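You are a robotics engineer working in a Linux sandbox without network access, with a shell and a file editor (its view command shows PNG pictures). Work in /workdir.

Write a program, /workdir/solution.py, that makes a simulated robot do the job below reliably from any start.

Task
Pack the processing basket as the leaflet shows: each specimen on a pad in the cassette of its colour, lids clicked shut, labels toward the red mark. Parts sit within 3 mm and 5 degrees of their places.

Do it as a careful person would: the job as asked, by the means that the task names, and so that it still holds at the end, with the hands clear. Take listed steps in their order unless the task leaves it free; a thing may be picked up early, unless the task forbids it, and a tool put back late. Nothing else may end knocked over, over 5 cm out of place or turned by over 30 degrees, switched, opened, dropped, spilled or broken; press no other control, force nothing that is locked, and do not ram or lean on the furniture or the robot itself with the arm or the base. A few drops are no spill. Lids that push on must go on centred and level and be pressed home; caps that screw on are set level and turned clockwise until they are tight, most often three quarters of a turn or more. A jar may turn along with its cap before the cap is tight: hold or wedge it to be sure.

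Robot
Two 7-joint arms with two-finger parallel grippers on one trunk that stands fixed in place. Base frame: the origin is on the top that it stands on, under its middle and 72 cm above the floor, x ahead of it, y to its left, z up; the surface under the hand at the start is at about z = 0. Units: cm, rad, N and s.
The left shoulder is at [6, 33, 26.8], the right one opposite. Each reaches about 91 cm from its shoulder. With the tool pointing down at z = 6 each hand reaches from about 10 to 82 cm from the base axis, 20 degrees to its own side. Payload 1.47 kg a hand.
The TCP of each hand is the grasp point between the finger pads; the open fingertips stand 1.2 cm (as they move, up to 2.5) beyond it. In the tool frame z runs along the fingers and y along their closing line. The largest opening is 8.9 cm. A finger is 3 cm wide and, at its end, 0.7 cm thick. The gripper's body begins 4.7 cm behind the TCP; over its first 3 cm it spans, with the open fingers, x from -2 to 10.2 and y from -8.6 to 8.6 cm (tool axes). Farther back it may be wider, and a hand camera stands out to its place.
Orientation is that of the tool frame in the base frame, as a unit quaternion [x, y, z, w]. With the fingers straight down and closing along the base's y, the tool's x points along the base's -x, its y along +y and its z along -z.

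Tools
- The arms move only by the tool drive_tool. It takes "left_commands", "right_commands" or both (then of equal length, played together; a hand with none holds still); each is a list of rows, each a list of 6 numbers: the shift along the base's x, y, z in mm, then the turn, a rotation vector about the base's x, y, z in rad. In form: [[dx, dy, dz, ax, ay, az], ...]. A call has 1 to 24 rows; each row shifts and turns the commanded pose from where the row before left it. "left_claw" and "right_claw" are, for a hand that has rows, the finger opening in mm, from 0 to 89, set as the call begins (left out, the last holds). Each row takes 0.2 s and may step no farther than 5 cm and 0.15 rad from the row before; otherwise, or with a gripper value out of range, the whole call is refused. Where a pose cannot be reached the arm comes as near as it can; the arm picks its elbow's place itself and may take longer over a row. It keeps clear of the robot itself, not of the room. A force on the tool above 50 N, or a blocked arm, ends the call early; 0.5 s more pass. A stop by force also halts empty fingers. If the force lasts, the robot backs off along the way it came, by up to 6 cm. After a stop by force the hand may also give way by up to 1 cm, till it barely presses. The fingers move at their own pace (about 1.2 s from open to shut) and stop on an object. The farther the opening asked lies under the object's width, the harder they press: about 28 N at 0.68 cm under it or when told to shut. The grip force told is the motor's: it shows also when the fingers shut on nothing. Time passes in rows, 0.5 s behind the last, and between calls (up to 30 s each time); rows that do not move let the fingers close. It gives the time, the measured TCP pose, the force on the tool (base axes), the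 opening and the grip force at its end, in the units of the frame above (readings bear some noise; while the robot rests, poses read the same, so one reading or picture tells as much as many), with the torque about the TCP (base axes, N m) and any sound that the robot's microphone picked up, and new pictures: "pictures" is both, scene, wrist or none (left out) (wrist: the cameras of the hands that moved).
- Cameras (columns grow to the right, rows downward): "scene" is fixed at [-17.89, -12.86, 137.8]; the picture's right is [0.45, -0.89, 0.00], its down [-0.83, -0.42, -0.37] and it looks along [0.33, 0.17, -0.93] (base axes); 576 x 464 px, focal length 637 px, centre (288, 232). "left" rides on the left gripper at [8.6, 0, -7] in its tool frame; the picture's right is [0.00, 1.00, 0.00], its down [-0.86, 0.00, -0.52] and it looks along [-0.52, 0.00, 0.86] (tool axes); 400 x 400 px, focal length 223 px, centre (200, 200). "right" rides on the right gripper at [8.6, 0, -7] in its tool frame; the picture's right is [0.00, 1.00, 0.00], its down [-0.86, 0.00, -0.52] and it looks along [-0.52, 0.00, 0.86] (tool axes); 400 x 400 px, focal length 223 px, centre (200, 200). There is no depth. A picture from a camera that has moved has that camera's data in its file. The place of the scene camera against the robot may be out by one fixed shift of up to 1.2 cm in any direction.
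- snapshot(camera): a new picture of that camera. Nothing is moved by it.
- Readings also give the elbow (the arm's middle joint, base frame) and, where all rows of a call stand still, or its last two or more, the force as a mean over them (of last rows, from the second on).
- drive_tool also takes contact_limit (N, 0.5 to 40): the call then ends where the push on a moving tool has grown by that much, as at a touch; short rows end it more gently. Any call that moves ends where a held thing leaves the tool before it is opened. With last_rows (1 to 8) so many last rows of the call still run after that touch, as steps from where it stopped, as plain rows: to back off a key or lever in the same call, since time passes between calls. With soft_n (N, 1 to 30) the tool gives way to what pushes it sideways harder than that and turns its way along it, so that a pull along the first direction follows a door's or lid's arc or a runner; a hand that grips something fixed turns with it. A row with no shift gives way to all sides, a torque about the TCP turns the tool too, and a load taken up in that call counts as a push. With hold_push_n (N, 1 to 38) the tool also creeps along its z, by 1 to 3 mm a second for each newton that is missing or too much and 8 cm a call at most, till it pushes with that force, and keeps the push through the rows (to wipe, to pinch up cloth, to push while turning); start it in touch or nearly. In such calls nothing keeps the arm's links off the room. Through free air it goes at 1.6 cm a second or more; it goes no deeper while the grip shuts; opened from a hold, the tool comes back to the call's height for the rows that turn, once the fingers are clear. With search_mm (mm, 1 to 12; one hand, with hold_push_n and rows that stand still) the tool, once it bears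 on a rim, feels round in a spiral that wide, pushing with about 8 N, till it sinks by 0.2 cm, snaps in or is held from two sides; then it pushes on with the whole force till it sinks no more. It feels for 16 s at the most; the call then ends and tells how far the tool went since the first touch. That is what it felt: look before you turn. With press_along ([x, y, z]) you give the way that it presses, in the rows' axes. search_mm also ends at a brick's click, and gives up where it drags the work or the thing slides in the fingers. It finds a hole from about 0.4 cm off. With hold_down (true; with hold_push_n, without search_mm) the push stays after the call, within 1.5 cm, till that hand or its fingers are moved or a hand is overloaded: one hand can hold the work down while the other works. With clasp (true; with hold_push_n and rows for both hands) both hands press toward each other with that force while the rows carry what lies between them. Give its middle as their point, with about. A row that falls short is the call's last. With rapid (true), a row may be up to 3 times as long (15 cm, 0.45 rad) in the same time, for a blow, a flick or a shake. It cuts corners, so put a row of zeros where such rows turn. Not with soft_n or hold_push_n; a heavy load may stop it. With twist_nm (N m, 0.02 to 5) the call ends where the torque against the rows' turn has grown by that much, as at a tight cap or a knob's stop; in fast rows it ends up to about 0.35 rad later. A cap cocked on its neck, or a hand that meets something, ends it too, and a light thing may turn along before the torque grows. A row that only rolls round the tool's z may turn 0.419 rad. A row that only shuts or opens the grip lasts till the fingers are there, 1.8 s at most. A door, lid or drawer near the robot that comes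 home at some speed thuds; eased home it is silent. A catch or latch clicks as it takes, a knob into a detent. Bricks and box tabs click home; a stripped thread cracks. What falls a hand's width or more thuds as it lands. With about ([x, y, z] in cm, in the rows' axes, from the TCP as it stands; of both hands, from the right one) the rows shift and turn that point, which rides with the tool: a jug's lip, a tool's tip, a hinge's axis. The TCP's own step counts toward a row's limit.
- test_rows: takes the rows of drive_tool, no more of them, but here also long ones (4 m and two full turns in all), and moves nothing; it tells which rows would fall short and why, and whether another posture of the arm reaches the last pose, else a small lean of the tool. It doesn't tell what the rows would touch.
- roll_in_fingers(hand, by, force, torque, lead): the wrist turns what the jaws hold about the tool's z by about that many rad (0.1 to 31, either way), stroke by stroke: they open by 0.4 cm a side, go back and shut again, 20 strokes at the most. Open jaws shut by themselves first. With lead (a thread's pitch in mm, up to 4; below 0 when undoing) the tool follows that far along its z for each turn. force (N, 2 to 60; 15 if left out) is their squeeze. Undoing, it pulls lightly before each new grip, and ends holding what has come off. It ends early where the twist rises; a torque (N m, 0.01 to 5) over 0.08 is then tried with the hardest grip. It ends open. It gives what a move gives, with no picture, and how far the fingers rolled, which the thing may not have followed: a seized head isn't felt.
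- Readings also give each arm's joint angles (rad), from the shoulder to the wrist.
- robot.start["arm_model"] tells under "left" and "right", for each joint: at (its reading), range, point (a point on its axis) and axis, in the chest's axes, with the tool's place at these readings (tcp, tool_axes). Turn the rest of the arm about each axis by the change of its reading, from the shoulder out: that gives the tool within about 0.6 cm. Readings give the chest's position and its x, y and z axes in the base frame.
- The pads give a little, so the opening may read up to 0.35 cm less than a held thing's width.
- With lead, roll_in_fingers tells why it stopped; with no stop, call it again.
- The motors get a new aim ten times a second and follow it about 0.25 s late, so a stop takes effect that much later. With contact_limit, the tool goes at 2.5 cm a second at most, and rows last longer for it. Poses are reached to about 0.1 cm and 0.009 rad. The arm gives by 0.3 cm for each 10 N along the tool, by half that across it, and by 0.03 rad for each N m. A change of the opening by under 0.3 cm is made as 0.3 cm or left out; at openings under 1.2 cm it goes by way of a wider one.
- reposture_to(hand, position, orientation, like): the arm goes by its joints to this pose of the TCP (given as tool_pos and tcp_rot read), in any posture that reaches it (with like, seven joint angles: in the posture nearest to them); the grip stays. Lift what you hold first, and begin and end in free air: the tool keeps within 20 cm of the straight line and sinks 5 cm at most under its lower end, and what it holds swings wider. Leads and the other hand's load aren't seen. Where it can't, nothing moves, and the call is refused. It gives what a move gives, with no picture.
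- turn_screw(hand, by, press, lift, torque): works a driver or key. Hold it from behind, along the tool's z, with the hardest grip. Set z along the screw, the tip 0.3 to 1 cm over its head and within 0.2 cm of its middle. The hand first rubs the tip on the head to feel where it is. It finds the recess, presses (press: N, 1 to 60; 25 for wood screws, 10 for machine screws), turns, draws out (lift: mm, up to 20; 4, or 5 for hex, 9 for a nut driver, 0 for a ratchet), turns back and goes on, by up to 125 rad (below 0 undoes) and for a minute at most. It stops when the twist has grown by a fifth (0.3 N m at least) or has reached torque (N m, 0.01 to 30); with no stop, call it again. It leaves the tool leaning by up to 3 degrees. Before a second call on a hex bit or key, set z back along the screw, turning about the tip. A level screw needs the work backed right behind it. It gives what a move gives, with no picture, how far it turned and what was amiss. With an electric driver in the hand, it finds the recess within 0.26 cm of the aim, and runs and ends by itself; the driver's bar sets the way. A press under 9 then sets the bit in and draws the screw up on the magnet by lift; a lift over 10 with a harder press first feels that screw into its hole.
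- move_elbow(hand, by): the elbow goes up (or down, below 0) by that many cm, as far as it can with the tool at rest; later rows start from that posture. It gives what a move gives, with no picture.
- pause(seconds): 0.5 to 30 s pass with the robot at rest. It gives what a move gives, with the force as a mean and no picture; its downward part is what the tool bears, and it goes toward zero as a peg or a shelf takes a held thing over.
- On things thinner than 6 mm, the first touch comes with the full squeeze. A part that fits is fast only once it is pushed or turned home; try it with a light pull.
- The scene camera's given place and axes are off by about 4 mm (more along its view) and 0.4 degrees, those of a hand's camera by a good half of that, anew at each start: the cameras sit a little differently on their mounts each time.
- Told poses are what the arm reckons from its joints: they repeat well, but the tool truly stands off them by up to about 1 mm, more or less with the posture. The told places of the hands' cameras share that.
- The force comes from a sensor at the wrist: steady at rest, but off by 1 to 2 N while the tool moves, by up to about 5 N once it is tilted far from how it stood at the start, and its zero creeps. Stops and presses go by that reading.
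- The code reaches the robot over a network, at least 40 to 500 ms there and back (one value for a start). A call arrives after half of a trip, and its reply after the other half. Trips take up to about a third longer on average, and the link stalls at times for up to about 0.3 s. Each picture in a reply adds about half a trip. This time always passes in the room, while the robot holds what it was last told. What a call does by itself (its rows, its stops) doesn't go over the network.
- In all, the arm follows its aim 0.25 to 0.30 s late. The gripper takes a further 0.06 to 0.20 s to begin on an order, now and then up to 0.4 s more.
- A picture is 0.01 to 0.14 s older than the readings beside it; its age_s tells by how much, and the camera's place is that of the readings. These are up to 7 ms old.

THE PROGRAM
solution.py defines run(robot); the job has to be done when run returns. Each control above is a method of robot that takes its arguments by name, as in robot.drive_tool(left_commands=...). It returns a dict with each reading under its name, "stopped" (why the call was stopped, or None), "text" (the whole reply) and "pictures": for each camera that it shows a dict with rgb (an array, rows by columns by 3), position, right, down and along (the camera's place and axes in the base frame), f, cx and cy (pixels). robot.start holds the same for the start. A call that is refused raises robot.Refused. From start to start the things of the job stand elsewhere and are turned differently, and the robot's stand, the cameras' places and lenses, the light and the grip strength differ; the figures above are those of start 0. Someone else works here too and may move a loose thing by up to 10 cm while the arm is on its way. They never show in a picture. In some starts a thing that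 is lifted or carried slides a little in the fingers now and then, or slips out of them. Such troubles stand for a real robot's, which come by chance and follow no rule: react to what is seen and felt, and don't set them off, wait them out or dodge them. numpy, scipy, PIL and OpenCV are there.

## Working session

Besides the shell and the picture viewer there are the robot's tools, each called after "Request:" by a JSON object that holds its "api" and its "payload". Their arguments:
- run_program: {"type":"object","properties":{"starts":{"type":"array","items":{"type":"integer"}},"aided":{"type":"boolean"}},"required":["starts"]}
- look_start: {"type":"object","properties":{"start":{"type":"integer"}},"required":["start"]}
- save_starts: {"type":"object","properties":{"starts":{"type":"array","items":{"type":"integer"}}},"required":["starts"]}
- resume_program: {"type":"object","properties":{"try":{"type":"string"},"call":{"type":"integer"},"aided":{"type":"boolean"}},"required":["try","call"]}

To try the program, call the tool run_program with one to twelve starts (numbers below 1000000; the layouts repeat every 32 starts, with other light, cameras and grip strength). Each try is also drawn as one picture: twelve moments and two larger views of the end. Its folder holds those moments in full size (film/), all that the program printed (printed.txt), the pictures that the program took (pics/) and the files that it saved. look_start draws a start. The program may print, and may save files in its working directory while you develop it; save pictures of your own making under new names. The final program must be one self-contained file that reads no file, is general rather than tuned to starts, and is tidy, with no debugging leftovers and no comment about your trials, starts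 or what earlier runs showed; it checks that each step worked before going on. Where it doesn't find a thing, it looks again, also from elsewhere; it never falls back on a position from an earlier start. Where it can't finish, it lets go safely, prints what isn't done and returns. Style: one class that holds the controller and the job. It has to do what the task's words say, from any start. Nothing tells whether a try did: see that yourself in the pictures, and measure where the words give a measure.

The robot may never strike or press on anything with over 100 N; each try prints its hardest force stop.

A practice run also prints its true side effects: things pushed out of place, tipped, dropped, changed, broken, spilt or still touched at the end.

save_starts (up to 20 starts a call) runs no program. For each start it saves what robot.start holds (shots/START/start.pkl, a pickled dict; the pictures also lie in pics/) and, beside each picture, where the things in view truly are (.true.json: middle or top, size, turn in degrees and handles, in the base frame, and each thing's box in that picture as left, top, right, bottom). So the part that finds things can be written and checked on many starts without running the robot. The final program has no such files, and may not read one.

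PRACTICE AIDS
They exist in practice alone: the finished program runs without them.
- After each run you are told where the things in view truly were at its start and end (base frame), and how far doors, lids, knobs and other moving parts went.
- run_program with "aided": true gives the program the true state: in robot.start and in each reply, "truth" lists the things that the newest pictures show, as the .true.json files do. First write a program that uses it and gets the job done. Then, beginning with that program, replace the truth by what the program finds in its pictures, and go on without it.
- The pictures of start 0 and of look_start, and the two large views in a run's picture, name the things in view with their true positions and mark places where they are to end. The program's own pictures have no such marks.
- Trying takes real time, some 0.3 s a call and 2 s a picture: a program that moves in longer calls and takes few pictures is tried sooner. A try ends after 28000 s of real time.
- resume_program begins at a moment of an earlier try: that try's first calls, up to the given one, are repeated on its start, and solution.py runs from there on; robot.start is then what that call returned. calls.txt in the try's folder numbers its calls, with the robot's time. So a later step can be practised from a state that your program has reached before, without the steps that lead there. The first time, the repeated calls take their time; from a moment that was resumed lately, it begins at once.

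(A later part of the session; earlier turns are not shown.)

```bash
cd /workdir; ls runs/004_start0 runs/004_start0/pics | head -70; head -40 runs/004_start0/printed.txt | cut -c1-220
cat > dev/leaf.py <<'EOF'
import pickle,numpy as np,cv2,sys
L=pickle.load(open(sys.argv[1]+'/log.pkl','rb'))
up=np.array([0.643,0,0.766]); o=np.array([53.7,0,0.])
S=45
ys=np.arange(36,-11,-1/S); vs=np.arange(31,-1,-1/S)
Y,V=np.meshgrid(ys,vs)
P=o+V[...,None]*up+Y[...,None]*np.array([0,1,0.])
out=np.zeros(Y.shape+(3,),np.uint8); best=np.full(Y.shape,1e9)
for l in L:
    if not l['name'].startswith('leaf'): continue
    p=l['pic']; d=P-p['position']; z=d@p['along']
    u=p['cx']+p['f']*(d@p['right'])/z; v=p['cy']+p['f']*(d@p['down'])/z
    im=cv2.remap(p['rgb'],u.astype('f4'),v.astype('f4'),cv2.INTER_CUBIC)
    c=np.hypot(u-200,(v-130)*1.0); c[(v>232)&(abs(u-200)>75)]=1e8; c[v>350]=1e8; c[(v<0)|(u<0)|(u>399)]=1e8
    m=c<best; out[m]=im[m]; best[m]=c[m]
cv2.imwrite('pics/leaf.png',cv2.convertScaleAbs(out[...,::-1],alpha=1.4))
EOF
python3 dev/leaf.py runs/004_start0
```

```text
runs/004_start0:
calls.txt
film
film.png
log.pkl
pics
printed.txt
solution.py
x_basket_a.png
x_basket_b.png
x_cover_b.png
x_green_a.png
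x_leaf_11_-3.png
x_leaf_11_17.png
x_leaf_11_27.png
x_leaf_11_7.png
x_leaf_19_-3.png
x_leaf_19_17.png
x_leaf_19_27.png
x_leaf_19_7.png
x_leaf_26_-3.png
x_leaf_26_17.png
x_leaf_26_27.png
x_leaf_26_7.png
x_lid_a.png
x_lid_b.png
x_spec_a.png
x_spec_b.png
x_tier_a.png
x_tier_b.png
x_yellow_a.png
x_yellow_b.png

runs/004_start0/pics:
000_left.json
000_left.png
000_right.json
000_right.png
000_scene.json
000_scene.png
005_left.json
005_left.png
007_left.json
007_left.png
009_left.json
009_left.png
012_left.json
012_left.png
014_left.json
014_left.png
016_left.json
016_left.png
019_left.json
019_left.png
021_left.json
021_left.png
023_left.json
023_left.png
026_left.json
026_left.png
028_left.json
028_left.png
030_left.json
030_left.png
034_left.json
034_left.png
036_left.json
036_left.png
039_left.json
039_left.png
move t 2.9 right [30.09, -39.95, 32.06] [0.0, 1.0, 0.0, 0.0] F [0.1, 0.0, -0.1] M [0.0, 0.01, -0.01] w 8.87 0.2 q [0.674, -1.014, -0.545, 2.389, -0.457, 1.679, -2.831] stop None
move t 4.2 left [39.91, 25.96, 30.07] [0.0, 0.986, 0.0, 0.168] F [-0.3, 0.4, 0.2] M [-0.05, -0.02, -0.02] w 8.87 0.0 q [0.621, -0.761, -0.286, 2.543, -0.37, 1.045, -2.621] stop None
t: 4.2
left_tool_pos: [39.91, 25.96, 30.07]
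left_tcp_rot: [0.0, 0.986, 0.0, 0.168]
left_force: [-0.3, 0.4, 0.2]
left_moment: [-0.05, -0.02, -0.02]
left_width: 8.87
left_finger_force: 0.0
left_joint angles: [0.621, -0.761, -0.286, 2.543, -0.37, 1.045, -2.621]
left_elbow: [-6.61, 43.8, 51.5]
right_tool_pos: [30.08, -39.95, 32.06]
right_tcp_rot: [0.0, 1.0, 0.001, 0.0]
right_force: [0.1, -0.1, 0.0]
right_moment: [0.01, 0.02, 0.0]
right_width: 8.87
right_finger_force: 0.0
right_joint angles: [0.674, -1.014, -0.545, 2.391, -0.457, 1.679, -2.831]
right_elbow: [-9.89, -49.21, 46.1]
left joints allow a turn about the tool's z of: [1.047, -6.283]
chest position: [-0.01, -0.03, 26.8]
chest axes: [[1.0, 0.0, 0.0], [0.0, 1.0, 0.0], [0.0, 0.0, 1.0]]
dict_keys(['stopped', 'text', 't', 'left_tool_pos', 'left_tcp_rot', 'left_force', 'left_moment', 'left_width', 'left_finger_force', 'left_joint angles', 'left_elbow', 'right_tool_pos', 'right_tcp_rot', 'right_force', 'ri
move t 6.4 left [69.12, 27.06, 26.09] [0.001, 0.986, -0.003, 0.166] F [-1.7, 0.5, 2.4] M [-0.18, -0.07, -0.1] w 8.87 0.0 q [0.262, 0.302, -0.183, 1.677, 0.038, 0.836, -3.07] stop None
move t 8.2 left [68.81, 16.99, 25.97] [-0.002, 0.987, 0.004, 0.162] F [-2.2, 1.1, 1.5] M [-0.16, -0.12, -0.09] w 8.91 0.6 q [0.393, 0.365, -0.14, 1.583, -0.056, 0.885, -2.836] stop None
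move t 9.9 left [68.94, 6.98, 26.0] [-0.002, 0.986, -0.002, 0.164] F [-1.3, 0.9, 0.7] M [-0.06, -0.02, -0.04] w 8.91 0.3 q [0.499, 0.496, -0.093, 1.382, -0.105, 0.965, -2.667] stop None
move t 11.7 left [68.91, -3.01, 26.05] [0.002, 0.987, 0.0, 0.163] F [-1.5, 0.9, 1.0] M [-0.05, -0.06, -0.04] w 8.91 0.2 q [0.606, 0.723, -0.061, 1.012, -0.147, 1.133, -2.536] stop None
move t 13.4 left [64.43, -2.98, 20.63] [0.002, 0.986, 0.001, 0.168] F [-1.0, 0.4, 0.0] M [0.02, 0.02, -0.03] w 8.87 0.1 q [0.693, 0.565, -0.12, 1.424, -0.162, 0.88, -2.459] stop None
move t 15.3 left [64.45, 7.05, 20.65] [-0.002, 0.986, 0.0, 0.165] F [-0.1, -0.1, -0.3] M [0.02, -0.02, 0.0] w 8.87 0.0 q [0.559, 0.386, -0.119, 1.703, -0.145, 0.761, -2.592] stop None
move t 17.1 left [64.42, 17.03, 20.66] [-0.002, 0.986, 0.0, 0.165] F [-0.1, 0.0, -0.4] M [0.0, -0.03, -0.01] w 8.87 0.0 q [0.41, 0.264, -0.127, 1.881, -0.096, 0.682, -2.782] stop None
move t 18.9 left [64.39, 26.94, 20.69] [-0.001, 0.986, -0.001, 0.165] F [-0.1, 0.1, -0.1] M [-0.01, 0.0, -0.02] w 8.87 0.1 q [0.253, 0.199, -0.148, 1.974, -0.01, 0.641, -3.019] stop None
move t 20.4 left [59.35, 27.0, 14.58] [0.005, 0.986, 0.003, 0.165] F [0.1, -0.1, -0.3] M [0.02, 0.01, -0.01] w 8.87 0.1 q [0.264, 0.145, -0.143, 2.241, -0.058, 0.431, -2.979] stop None
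move t 22.2 left [59.21, 17.0, 14.47] [-0.003, 0.986, 0.0, 0.166] F [0.2, 0.3, -0.2] M [-0.05, 0.02, -0.01] w 8.87 0.0 q [0.487, 0.208, -0.178, 2.155, -0.147, 0.469, -2.698] stop None
move t 24.1 left [59.35, 6.92, 14.6] [0.002, 0.986, -0.002, 0.165] F [0.2, 0.2, -0.2] M [-0.03, 0.04, -0.03] w 8.87 0.1 q [0.602, 0.325, -0.124, 1.976, -0.211, 0.559, -2.491] stop None
move t 26.2 left [59.31, -3.01, 14.55] [0.0, 0.987, 0.0, 0.163] F [-0.2, 0.4, 0.0] M [-0.06, -0.02, -0.03] w 8.87 0.1 q [0.747, 0.492, -0.124, 1.716, -0.216, 0.684, -2.346] stop None
move t 28.6 left [34.94, 10.11, 27.88] [-0.001, 1.0, -0.002, 0.003] F [-0.2, 0.0, 0.3] M [0.04, -0.02, 0.0] w 8.87 0.1 q [0.723, -0.374, -0.045, 2.265, -0.019, 1.243, -2.456] stop None
move t 30.3 left [30.54, 13.01, 14.13] [0.001, 0.984, 0.001, -0.176] F [0.3, -0.3, 0.1] M [0.04, 0.02, 0.0] w 8.87 0.0 q [0.719, -0.155, -0.155, 2.449, 0.176, 1.155, -2.672] stop None
move t 32.1 left [27.36, 12.98, 12.16] [-0.001, 1.0, -0.001, 0.002] F [-0.2, -0.1, 0.0] M [0.03, -0.02, 0.0] w 8.87 0.0 q [0.773, -0.457, -0.021, 2.808, -0.016, 0.787, -2.375] stop None
move t 35.8 left [46.14, 38.0, 10.09] [0.001, 0.984, 0.001, -0.177] F [0.2, -0.2, -0.1] M [0.04, 0.02, 0.0] w 8.87 0.1 q [1.824, -0.939, -1.684, 2.039, -0.833, 1.518, -2.597] stop None
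move t 37.6 left [43.73, 37.96, 9.59] [0.001, 1.0, 0.0, 0.003] F [0.3, 0.1, 0.0] M [-0.01, 0.06, 0.0] w 8.87 0.0 q [1.401, -0.949, -1.459, 2.457, -1.079, 1.161, -2.492] stop None
```

View /workdir/pics/leaf.png

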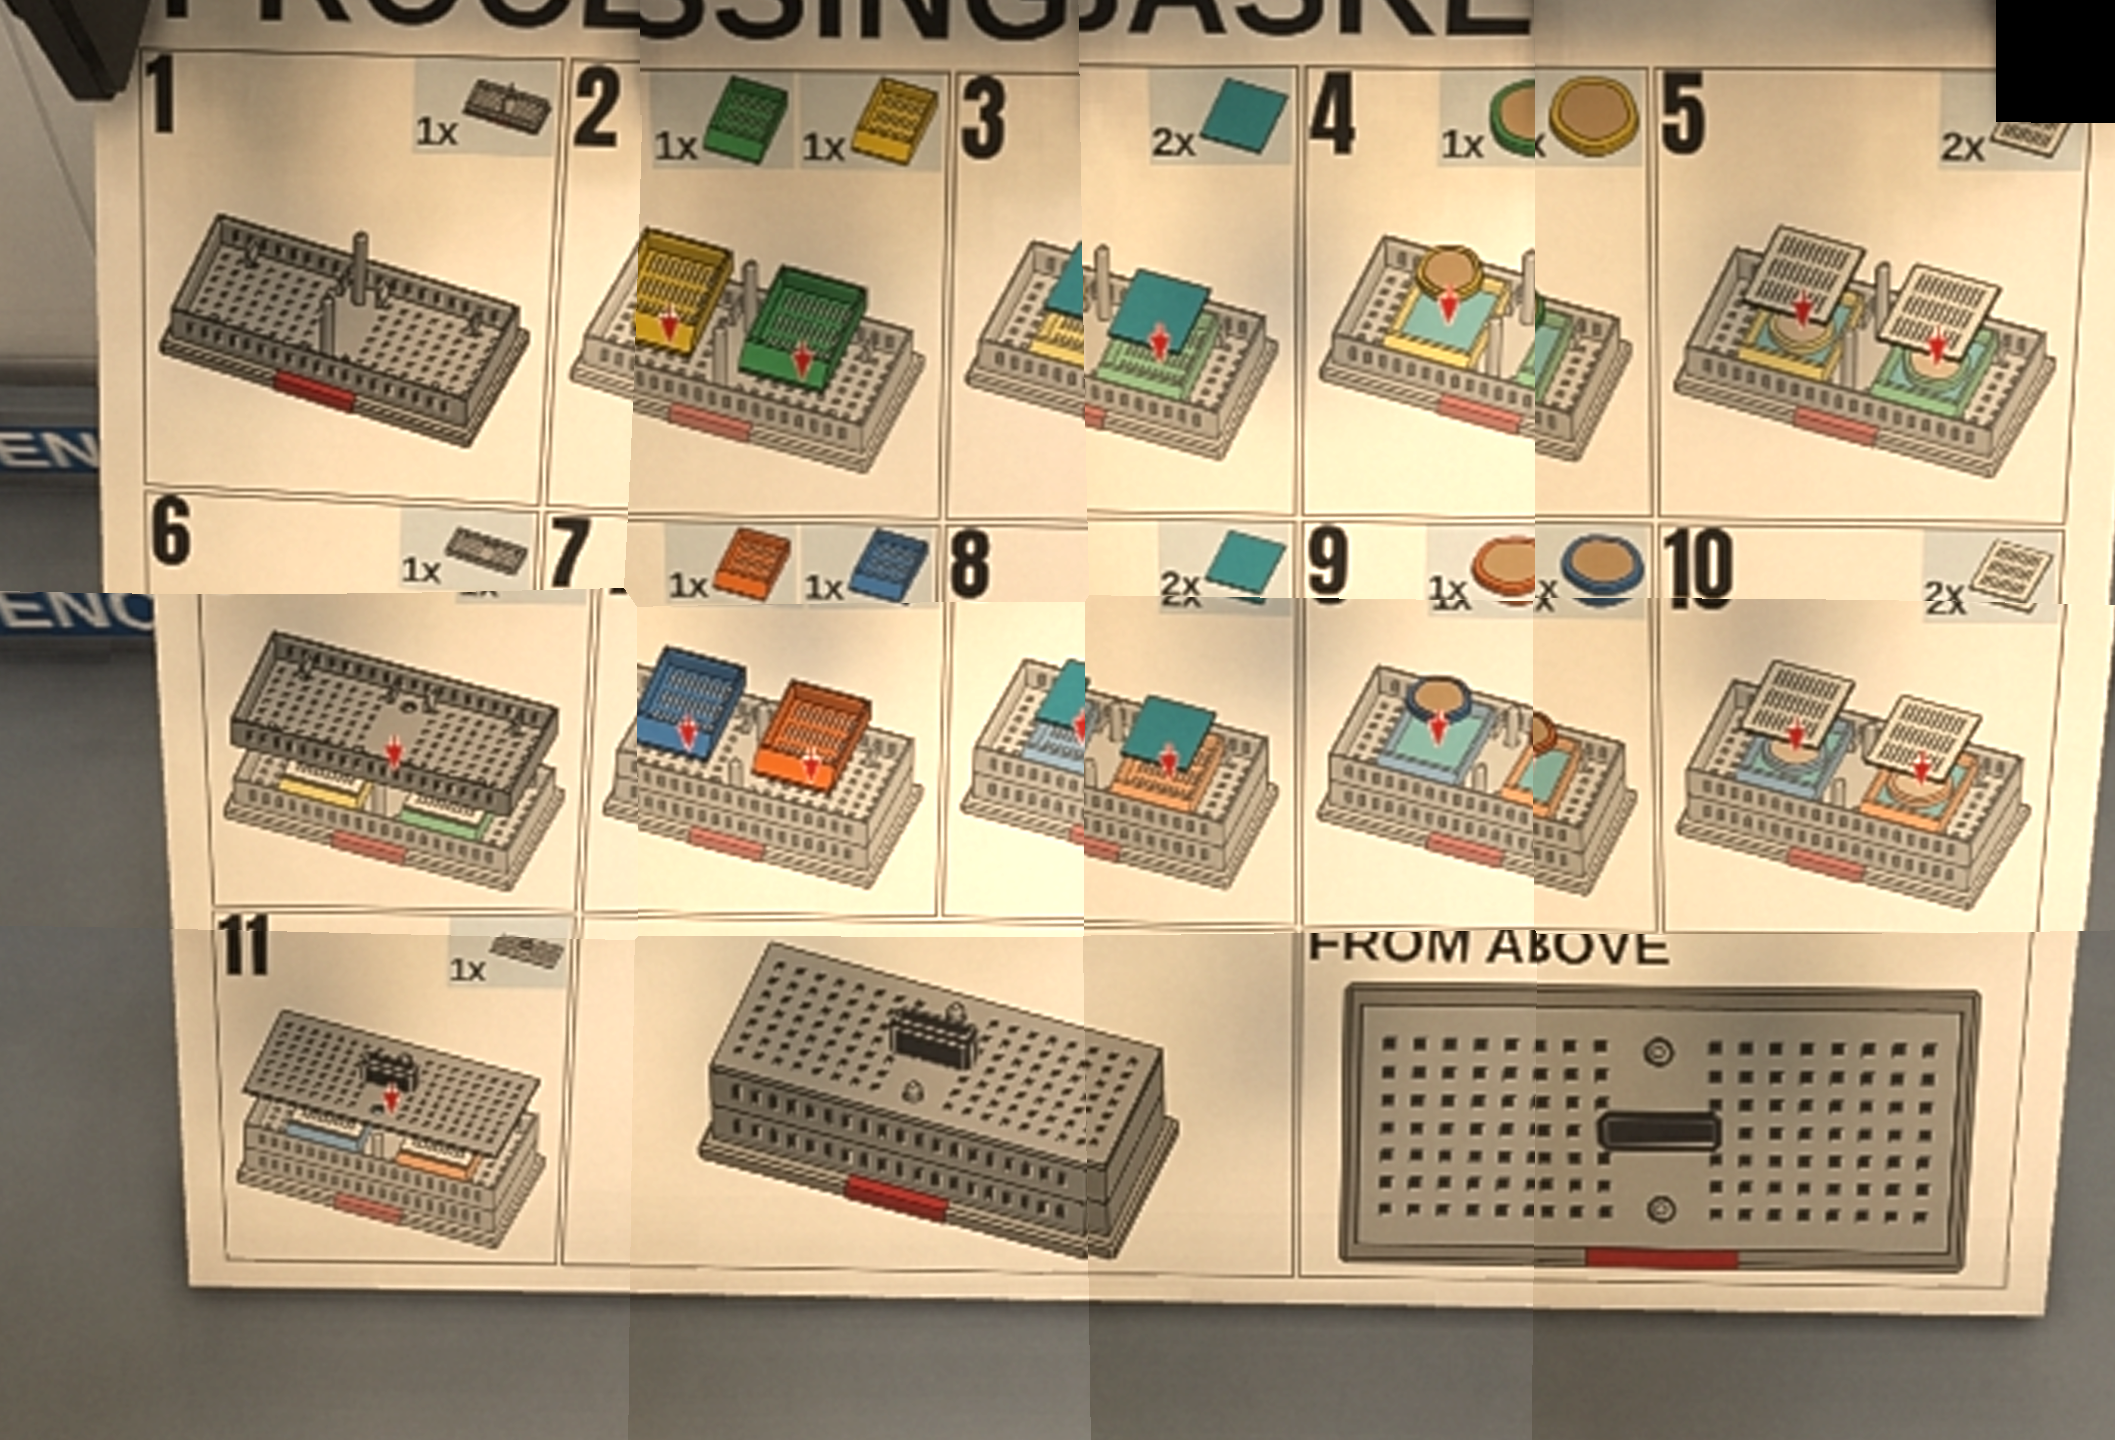

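```bash
cd /workdir; cat > dev/mont.py <<'EOF'
import sys,cv2,numpy as np
out=sys.argv[1]; cols=int(sys.argv[2]); sc=float(sys.argv[3]); fs=sys.argv[4:]
ims=[]
for f in fs:
    im=cv2.imread(f); im=cv2.resize(im,None,fx=sc,fy=sc,interpolation=cv2.INTER_CUBIC if sc>1 else cv2.INTER_AREA)
    cv2.putText(im,f.split('/')[-1],(5,im.shape[0]-8),0,0.5,(0,255,255),1); ims.append(im)
H=max(i.shape[0] for i in ims); W=max(i.shape[1] for i in ims)
o=np.zeros((H*((len(ims)+cols-1)//cols),W*cols,3),np.uint8)
for k,i in enumerate(ims): o[H*(k//cols):H*(k//cols)+i.shape[0],W*(k%cols):W*(k%cols)+i.shape[1]]=i
cv2.imwrite(out,o)
EOF
R=runs/004_start0; python3 dev/mont.py pics/m1.png 2 2.2 $R/x_basket_a.png $R/x_basket_b.png $R/x_tier_a.png $R/x_tier_b.png;  python3 dev/mont.py pics/m2.png 2 2.2 $R/x_cover_b.png $R/x_yellow_a.png $R/x_yellow_b.png $R/x_green_a.png; python3 dev/mont.py pics/m3.png 2 2.2 $R/x_lid_a.png $R/x_lid_b.png $R/x_spec_a.png $R/x_spec_b.png
```

```text
(no output)
```

View /workdir/pics/m1.png

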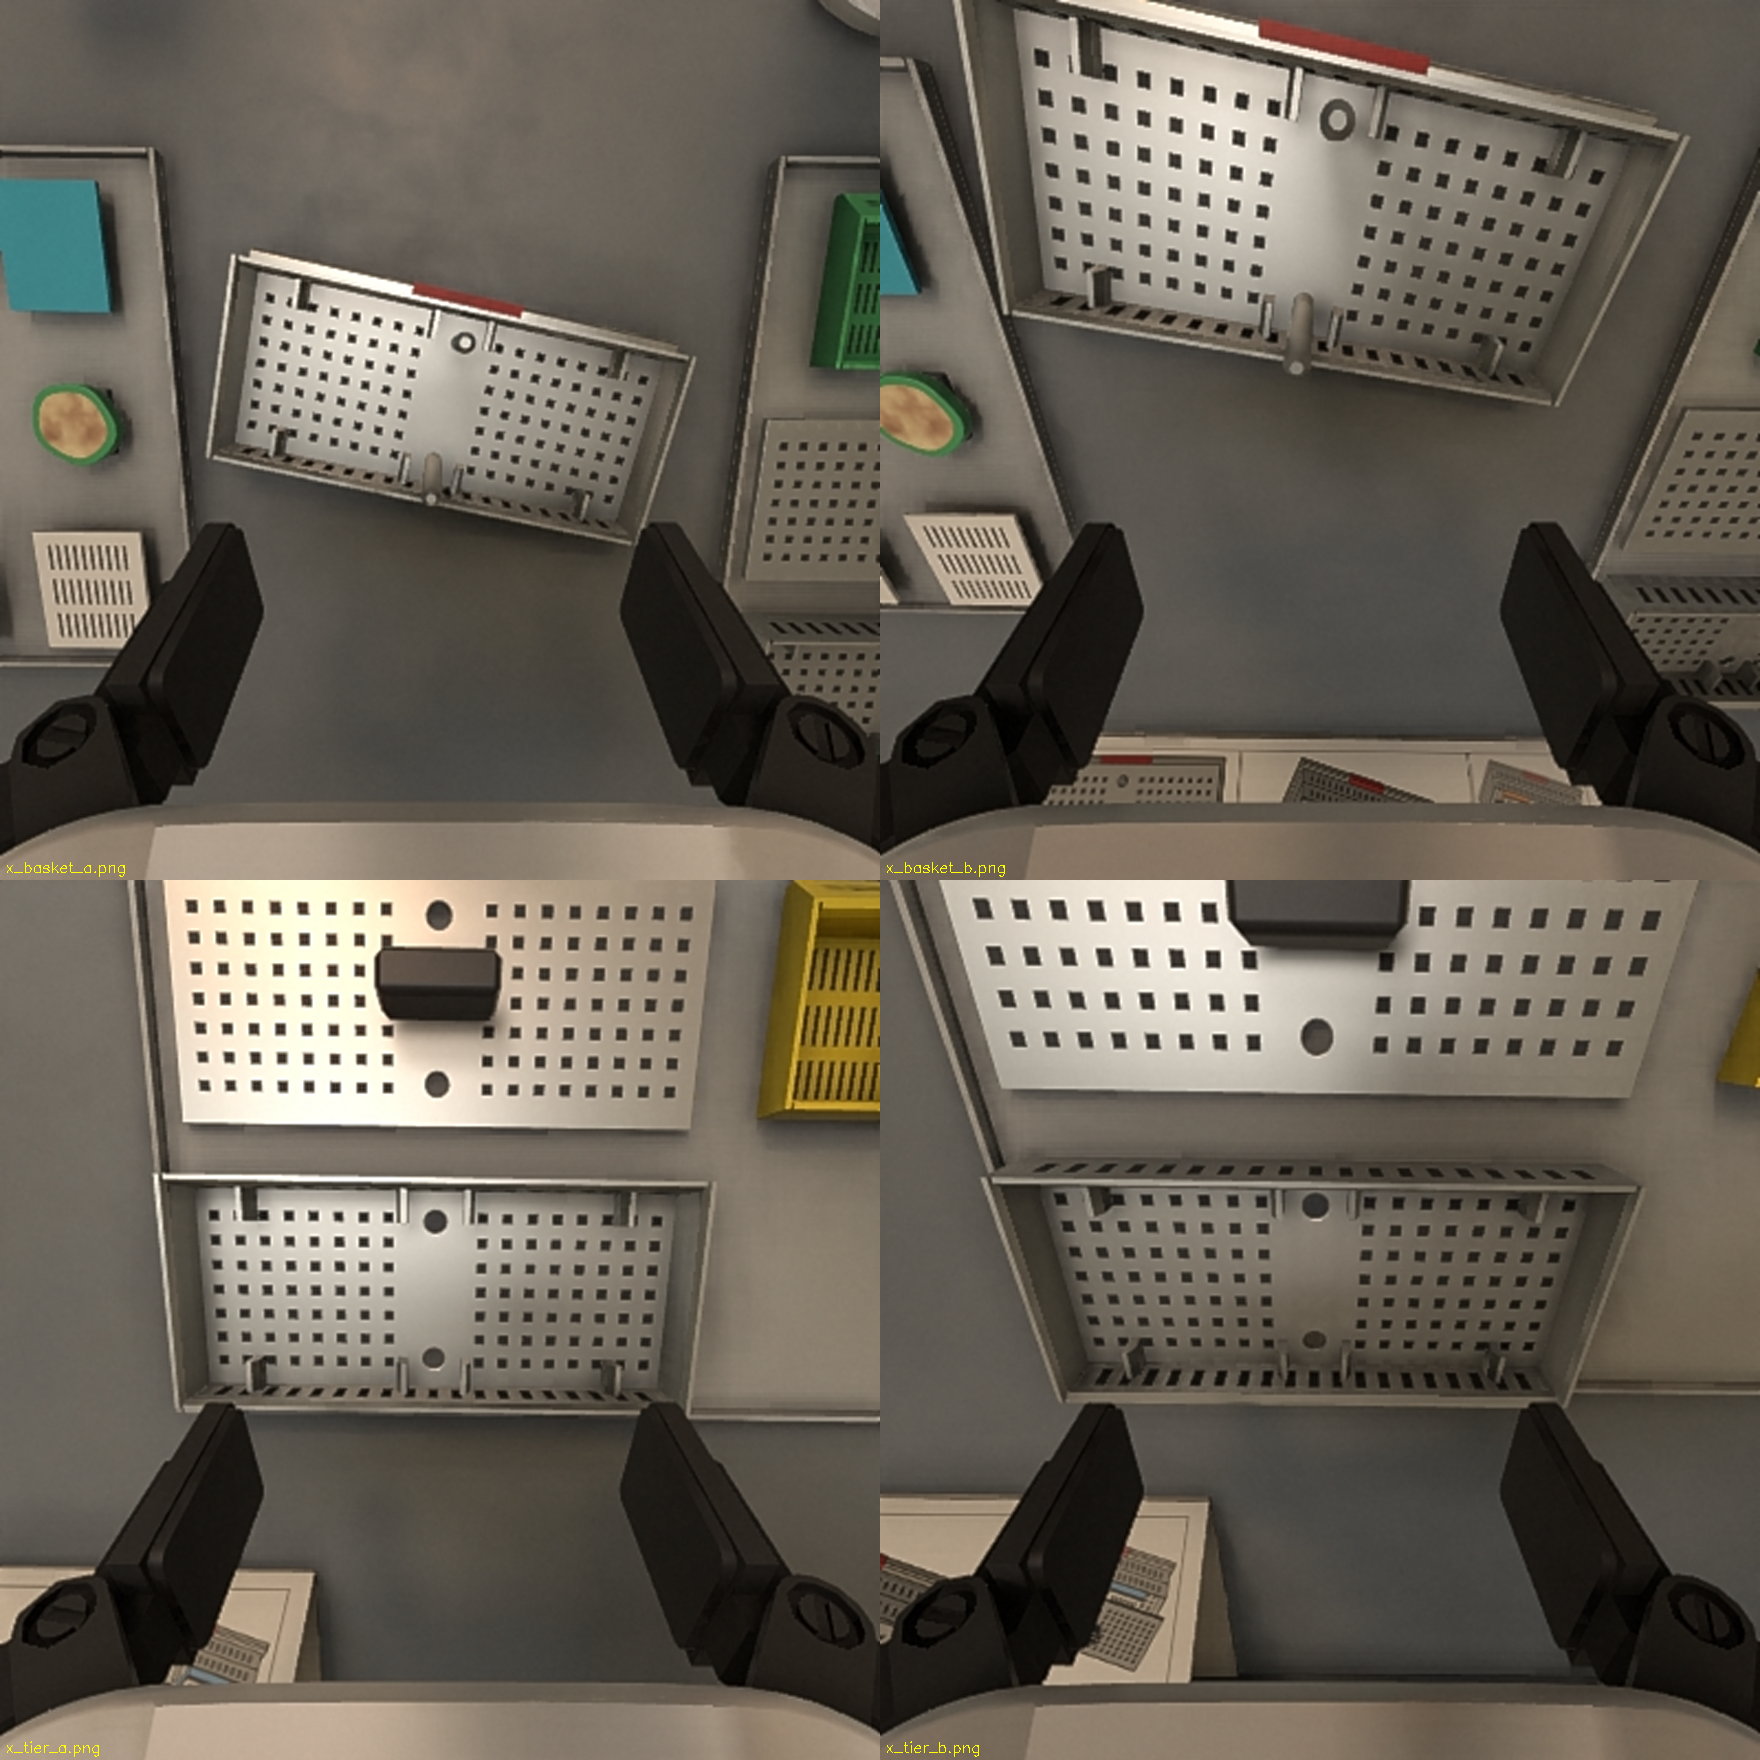

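View /workdir/pics/m2.png

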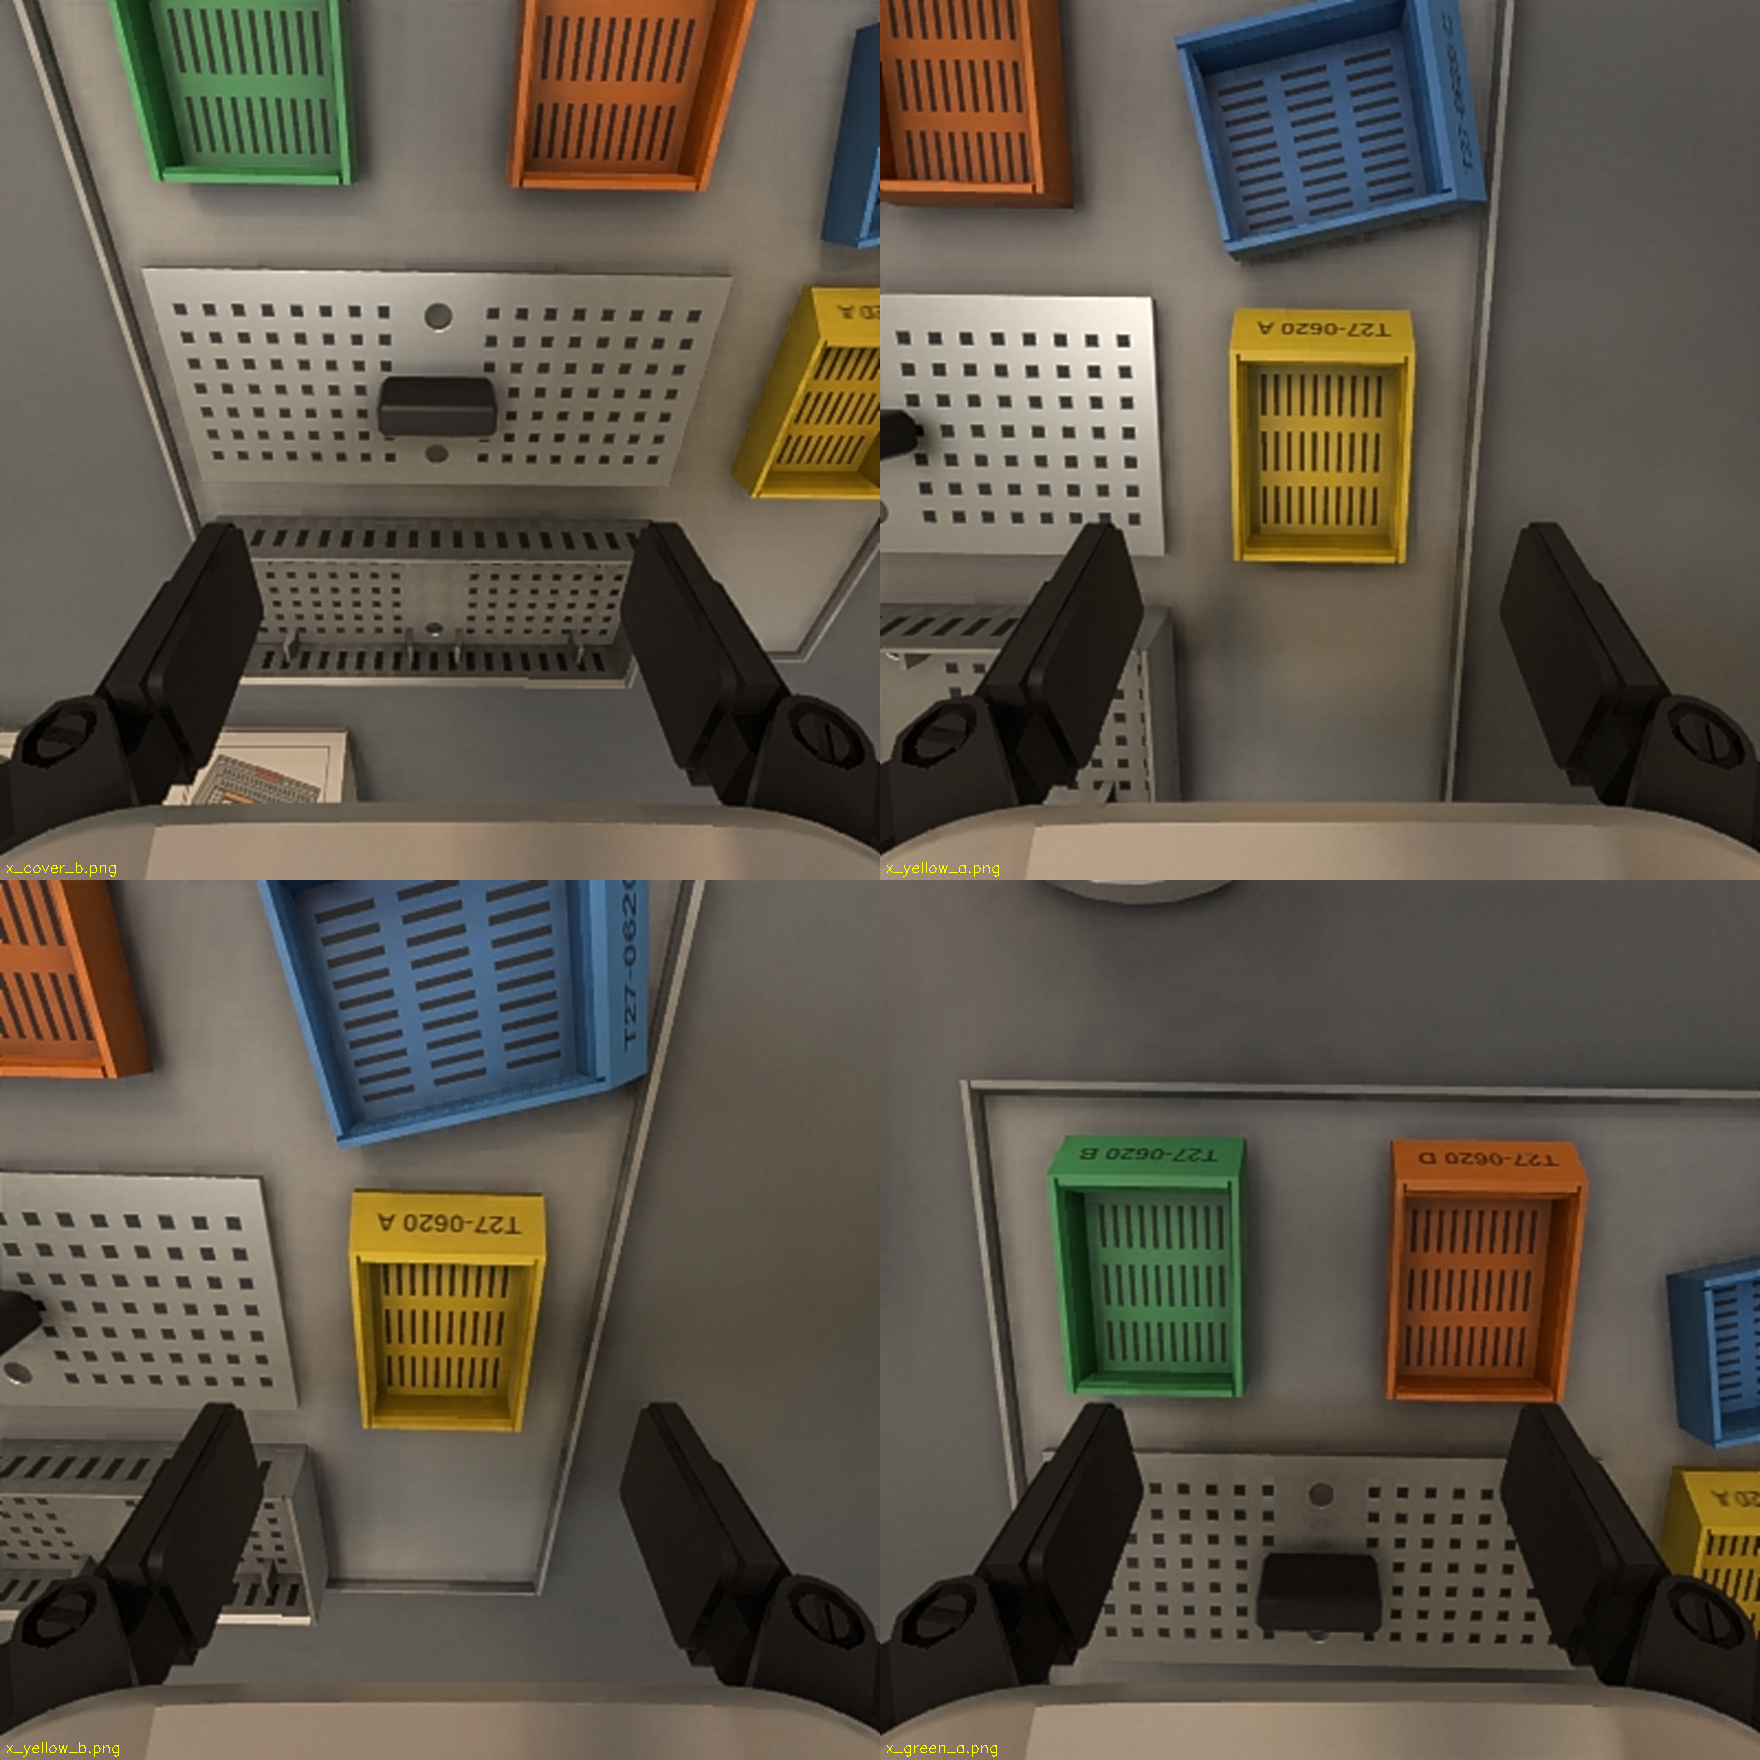

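View /workdir/pics/m3.png

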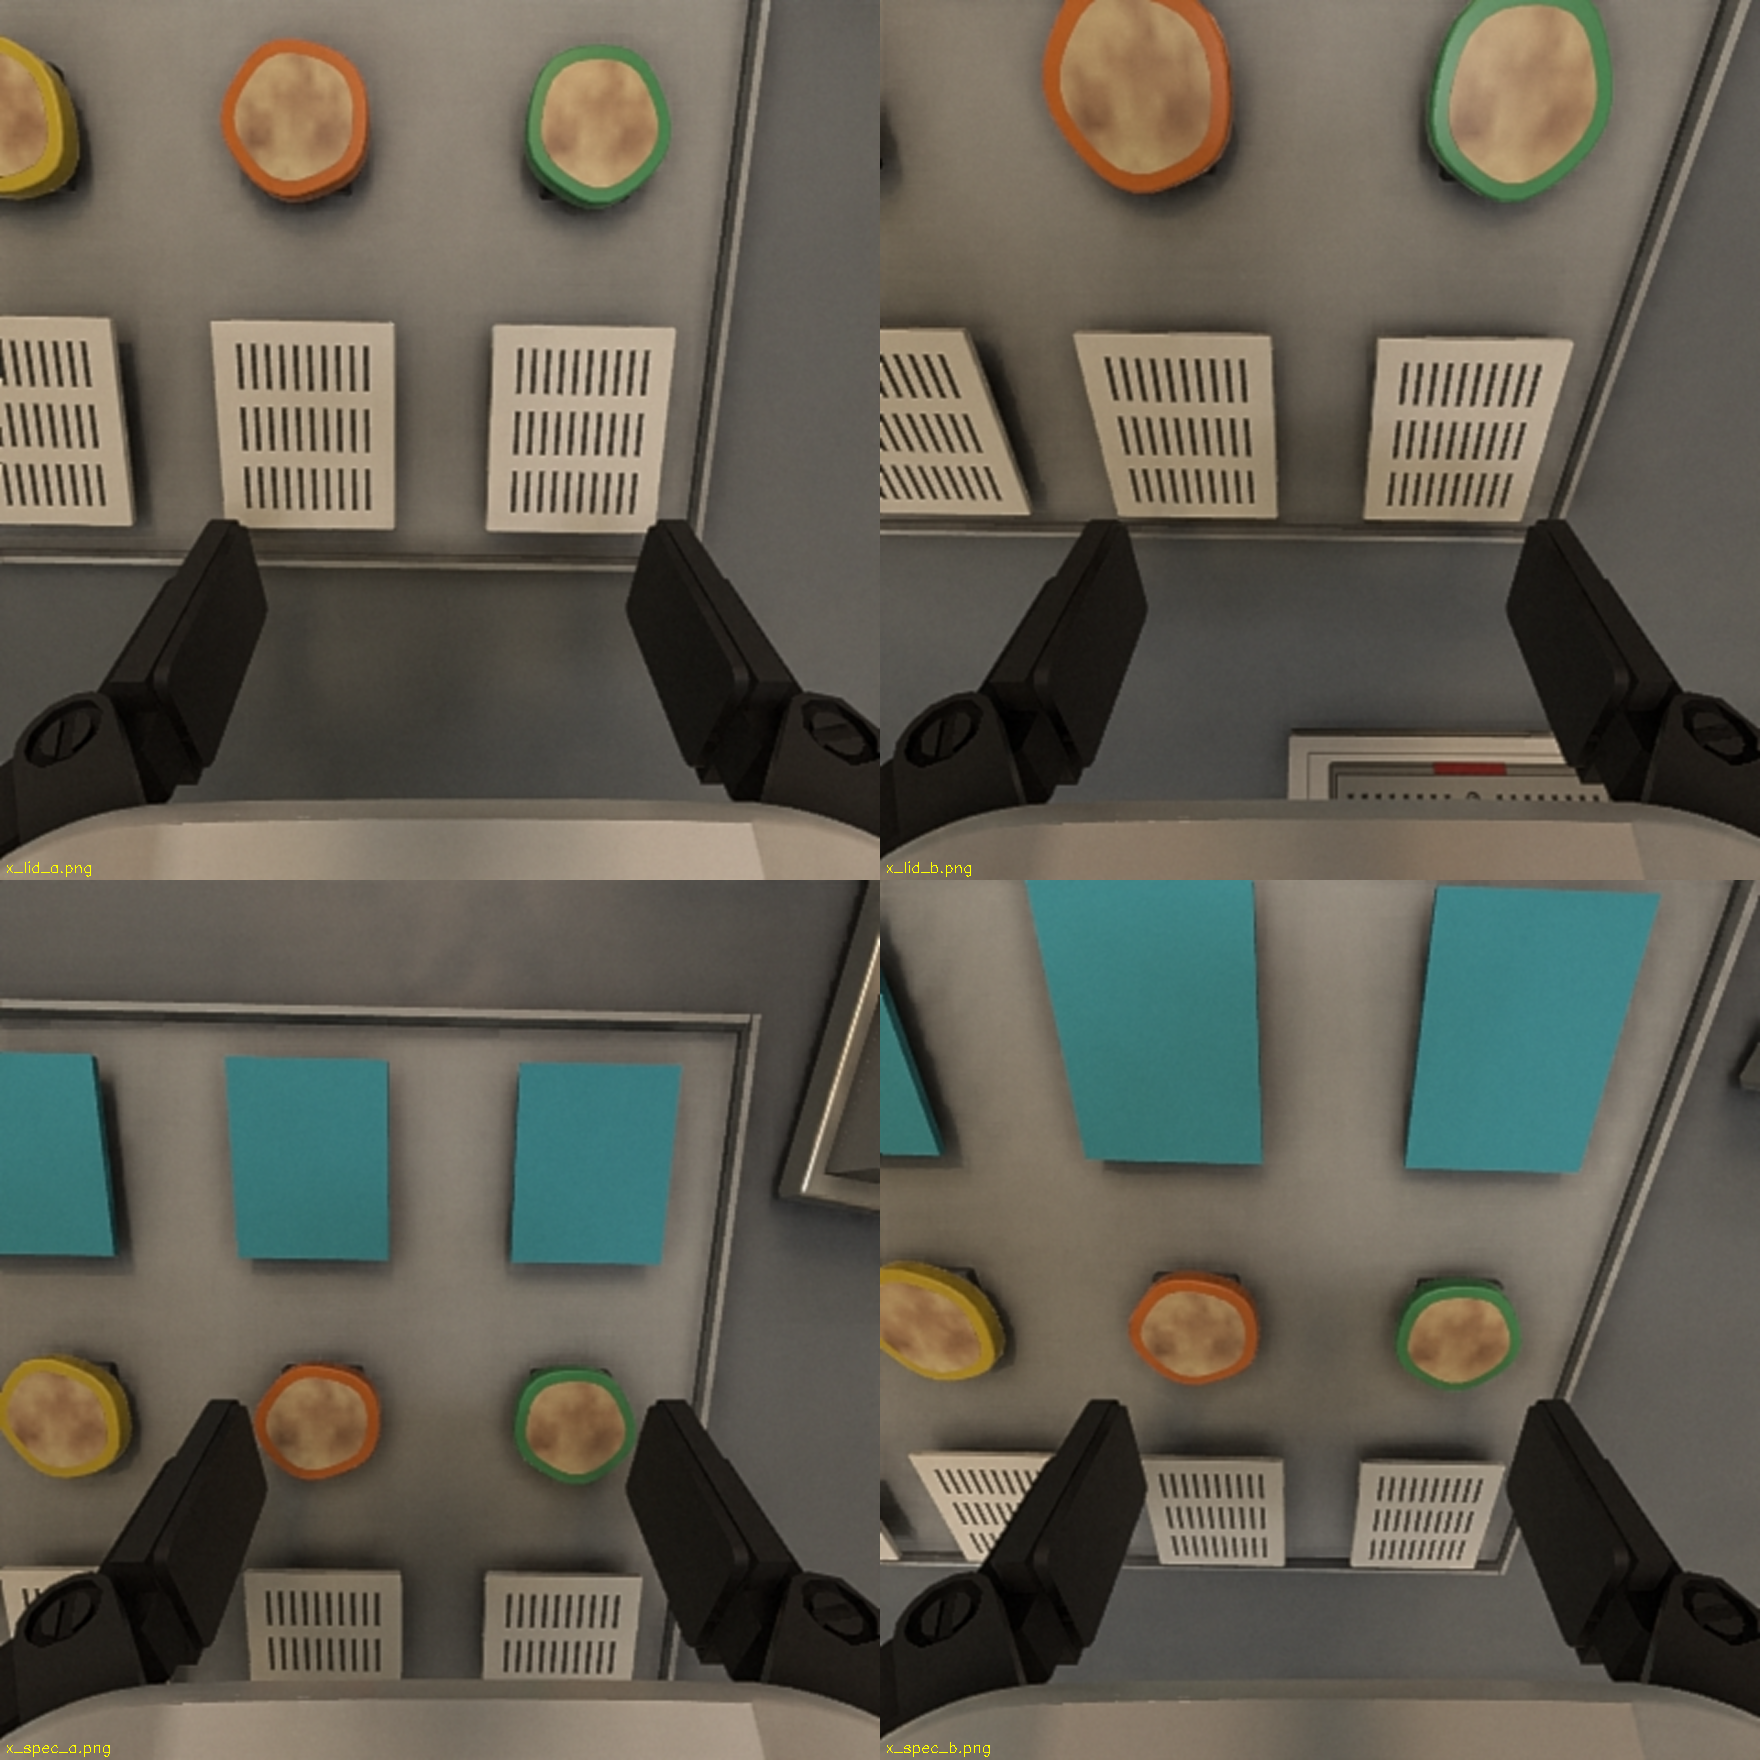

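View /workdir/runs/004_start0/film.png

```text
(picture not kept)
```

```bash
cd /workdir; ls runs/004_start0/film; head -8 runs/004_start0/calls.txt | cut -c1-300; python3 -c "
import pickle
L=pickle.load(open('runs/004_start0/log.pkl','rb'))
for l in L:
    t=l['truth']
    if isinstance(t,dict): t=t.get('things',t)
    print(l['name'],[(x['name'][:6],x['centre'],x['yaw']) for x in t if 'process' in x['name']] if t else t)
print(L[-1]['truth'])
"; sed -n 21p runs/004_start0/printed.txt
```

```text
00_0s.png
01_6s.png
02_12s.png
03_17s.png
04_22s.png
05_29s.png
06_36s.png
07_41s.png
08_47s.png
09_53s.png
10_59s.png
11_59s.png
1 2.9 s drive_tool
2 4.2 s drive_tool
3 6.4 s drive_tool
4 6.6 s snapshot
5 8.2 s drive_tool
6 8.3 s snapshot
7 9.9 s drive_tool
8 10.1 s snapshot
leaf_26_27 [('proces', [27.5, 13.2, 3.9], -102.0)]
leaf_26_17 [('proces', [27.5, 13.2, 3.9], -102.0)]
leaf_26_7 [('proces', [27.5, 13.2, 3.9], -102.0)]
leaf_26_-3 [('proces', [27.5, 13.2, 3.9], -102.0)]
leaf_19_-3 [('proces', [27.5, 13.2, 3.9], -102.0)]
leaf_19_7 [('proces', [27.5, 13.2, 3.9], -102.0)]
leaf_19_17 [('proces', [27.5, 13.2, 3.9], -102.0)]
leaf_19_27 [('proces', [27.5, 13.2, 3.9], -102.0)]
leaf_11_27 [('proces', [27.5, 13.2, 3.9], -102.0)]
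leaf_11_17 [('proces', [27.5, 13.2, 3.9], -102.0)]
leaf_11_7 [('proces', [27.5, 13.2, 3.9], -102.0)]
leaf_11_-3 [('proces', [27.5, 13.2, 3.9], -102.0)]
basket_a [('proces', [27.5, 13.2, 3.9], -102.0)]
basket_b [('proces', [20.5, 12.8, 3.9], -100.0)]
tier_a [('proces', [18.4, 12.7, 3.9], -100.0)]
tier_b [('proces', [18.4, 12.7, 3.9], -100.0)]
cover_b [('proces', [18.4, 12.7, 3.9], -100.0)]
yellow_b [('proces', [18.4, 12.7, 3.9], -100.0)]
yellow_a [('proces', [18.4, 12.7, 3.9], -100.0)]
green_a [('proces', [18.4, 12.7, 3.9], -100.0)]
lid_b [('proces', [18.4, 12.7, 3.9], -100.0)]
lid_a [('proces', [18.4, 12.7, 3.9], -100.0)]
spec_b [('proces', [18.4, 12.7, 3.9], -100.0)]
spec_a [('proces', [18.4, 12.7, 3.9], -100.0)]
[{'name': 'processing basket', 'centre': [18.4, 12.7, 3.9], 'size': [19.8, 9.7, 7.7], 'yaw': -100.0, 'tilt': 0, 'foot_top_z': [0.0, 7.7]}, {'name': 'upper tier', 'centre': [43.1, 37.8, 1.7], 'size': [18.8, 8.3, 2.6], 'yaw': -91.0, 'tilt': 0, 'foot_top_z': [0.4, 3.0]}, {'name': 'large cassette', 'centre': [32.9, 52.4, 1.3], 'size': [5.2, 7.5, 1.7], 'yaw': -91.0, 'tilt': 0, 'foot_top_z': [0.4, 2.1]}, {'name': 'biopsy pad', 'centre': [20.7, -3.9, 1.3], 'size': [4.4, 5.4, 0.4], 'yaw': -91.0, 'tilt': 0, 'foot_top_z': [1.1, 1.5]}, {'name': 'inked specimen', 'centre': [28.2, -20.0, 1.3], 'size': [3.9, 3.9, 0.7], 'yaw': -91.0, 'tilt': 0, 'foot_top_z': [0.9, 1.6]}, {'name': 'large cassette', 'centre': [22.3, 33.1, 1.3], 'size': [5.2, 7.5, 1.7], 'yaw': -91.0, 'tilt': 0, 'foot_top_z': [0.4, 2.1]}, {'name': 'biopsy pad', 'centre': [20.5, -11.9, 1.3], 'size': [4.4, 5.4, 0.4], 'yaw': -91.0, 'tilt': 0, 'foot_top_z': [1.1, 1.5]}, {'name': 'inked specimen', 'centre': [28.5, -4.0, 1.3], 'size': [3.9, 3.9, 0.7], 'yaw': -91.0, 'tilt': 0, 'foot_top_z': [0.9, 1.6]}, {'name': 'large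 cassette', 'centre': [24.4, 53.0, 1.3], 'size': [5.2, 7.5, 1.7], 'yaw': -168.0, 'tilt': 0, 'foot_top_z': [0.4, 2.1]}, {'name': 'biopsy pad', 'centre': [20.4, -19.9, 1.3], 'size': [4.4, 5.4, 0.4], 'yaw': -91.0, 'tilt': 0, 'foot_top_z': [1.1, 1.5]}, {'name': 'inked specimen', 'centre': [28.1, -28.0, 1.3], 'size': [3.9, 3.9, 0.7], 'yaw': -91.0, 'tilt': 0, 'foot_top_z': [0.9, 1.6]}, {'name': 'large cassette', 'centre': [22.5, 42.6, 1.3], 'size': [5.2, 7.5, 1.7], 'yaw': -91.0, 'tilt': 0, 'foot_top_z': [0.4, 2.1]}, {'name': 'biopsy pad', 'centre': [20.3, -27.9, 1.3], 'size': [4.4, 5.4, 0.4], 'yaw': -91.0, 'tilt': 0, 'foot_top_z': [1.1, 1.5]}, {'name': 'inked specimen', 'centre': [28.3, -12.0, 1.3], 'size': [3.9, 3.9, 0.7], 'yaw': -91.0, 'tilt': 0, 'foot_top_z': [0.9, 1.6]}, {'name': 'basket cover', 'centre': [32.8, 37.9, 1.8], 'size': [18.8, 8.3, 2.8], 'yaw': -91.0, 'tilt': 0, 'foot_top_z': [0.4, 3.2]}, {'name': 'cassette lid', 'centre': [36.8, -4.1, 1.4], 'size': [5.2, 6.2, 0.6], 'yaw': -91.0, 'tilt': 0, 'foot_top_z': [1.1, 1.7]}]
chest position: [-0.01, -0.03, 26.8]
```

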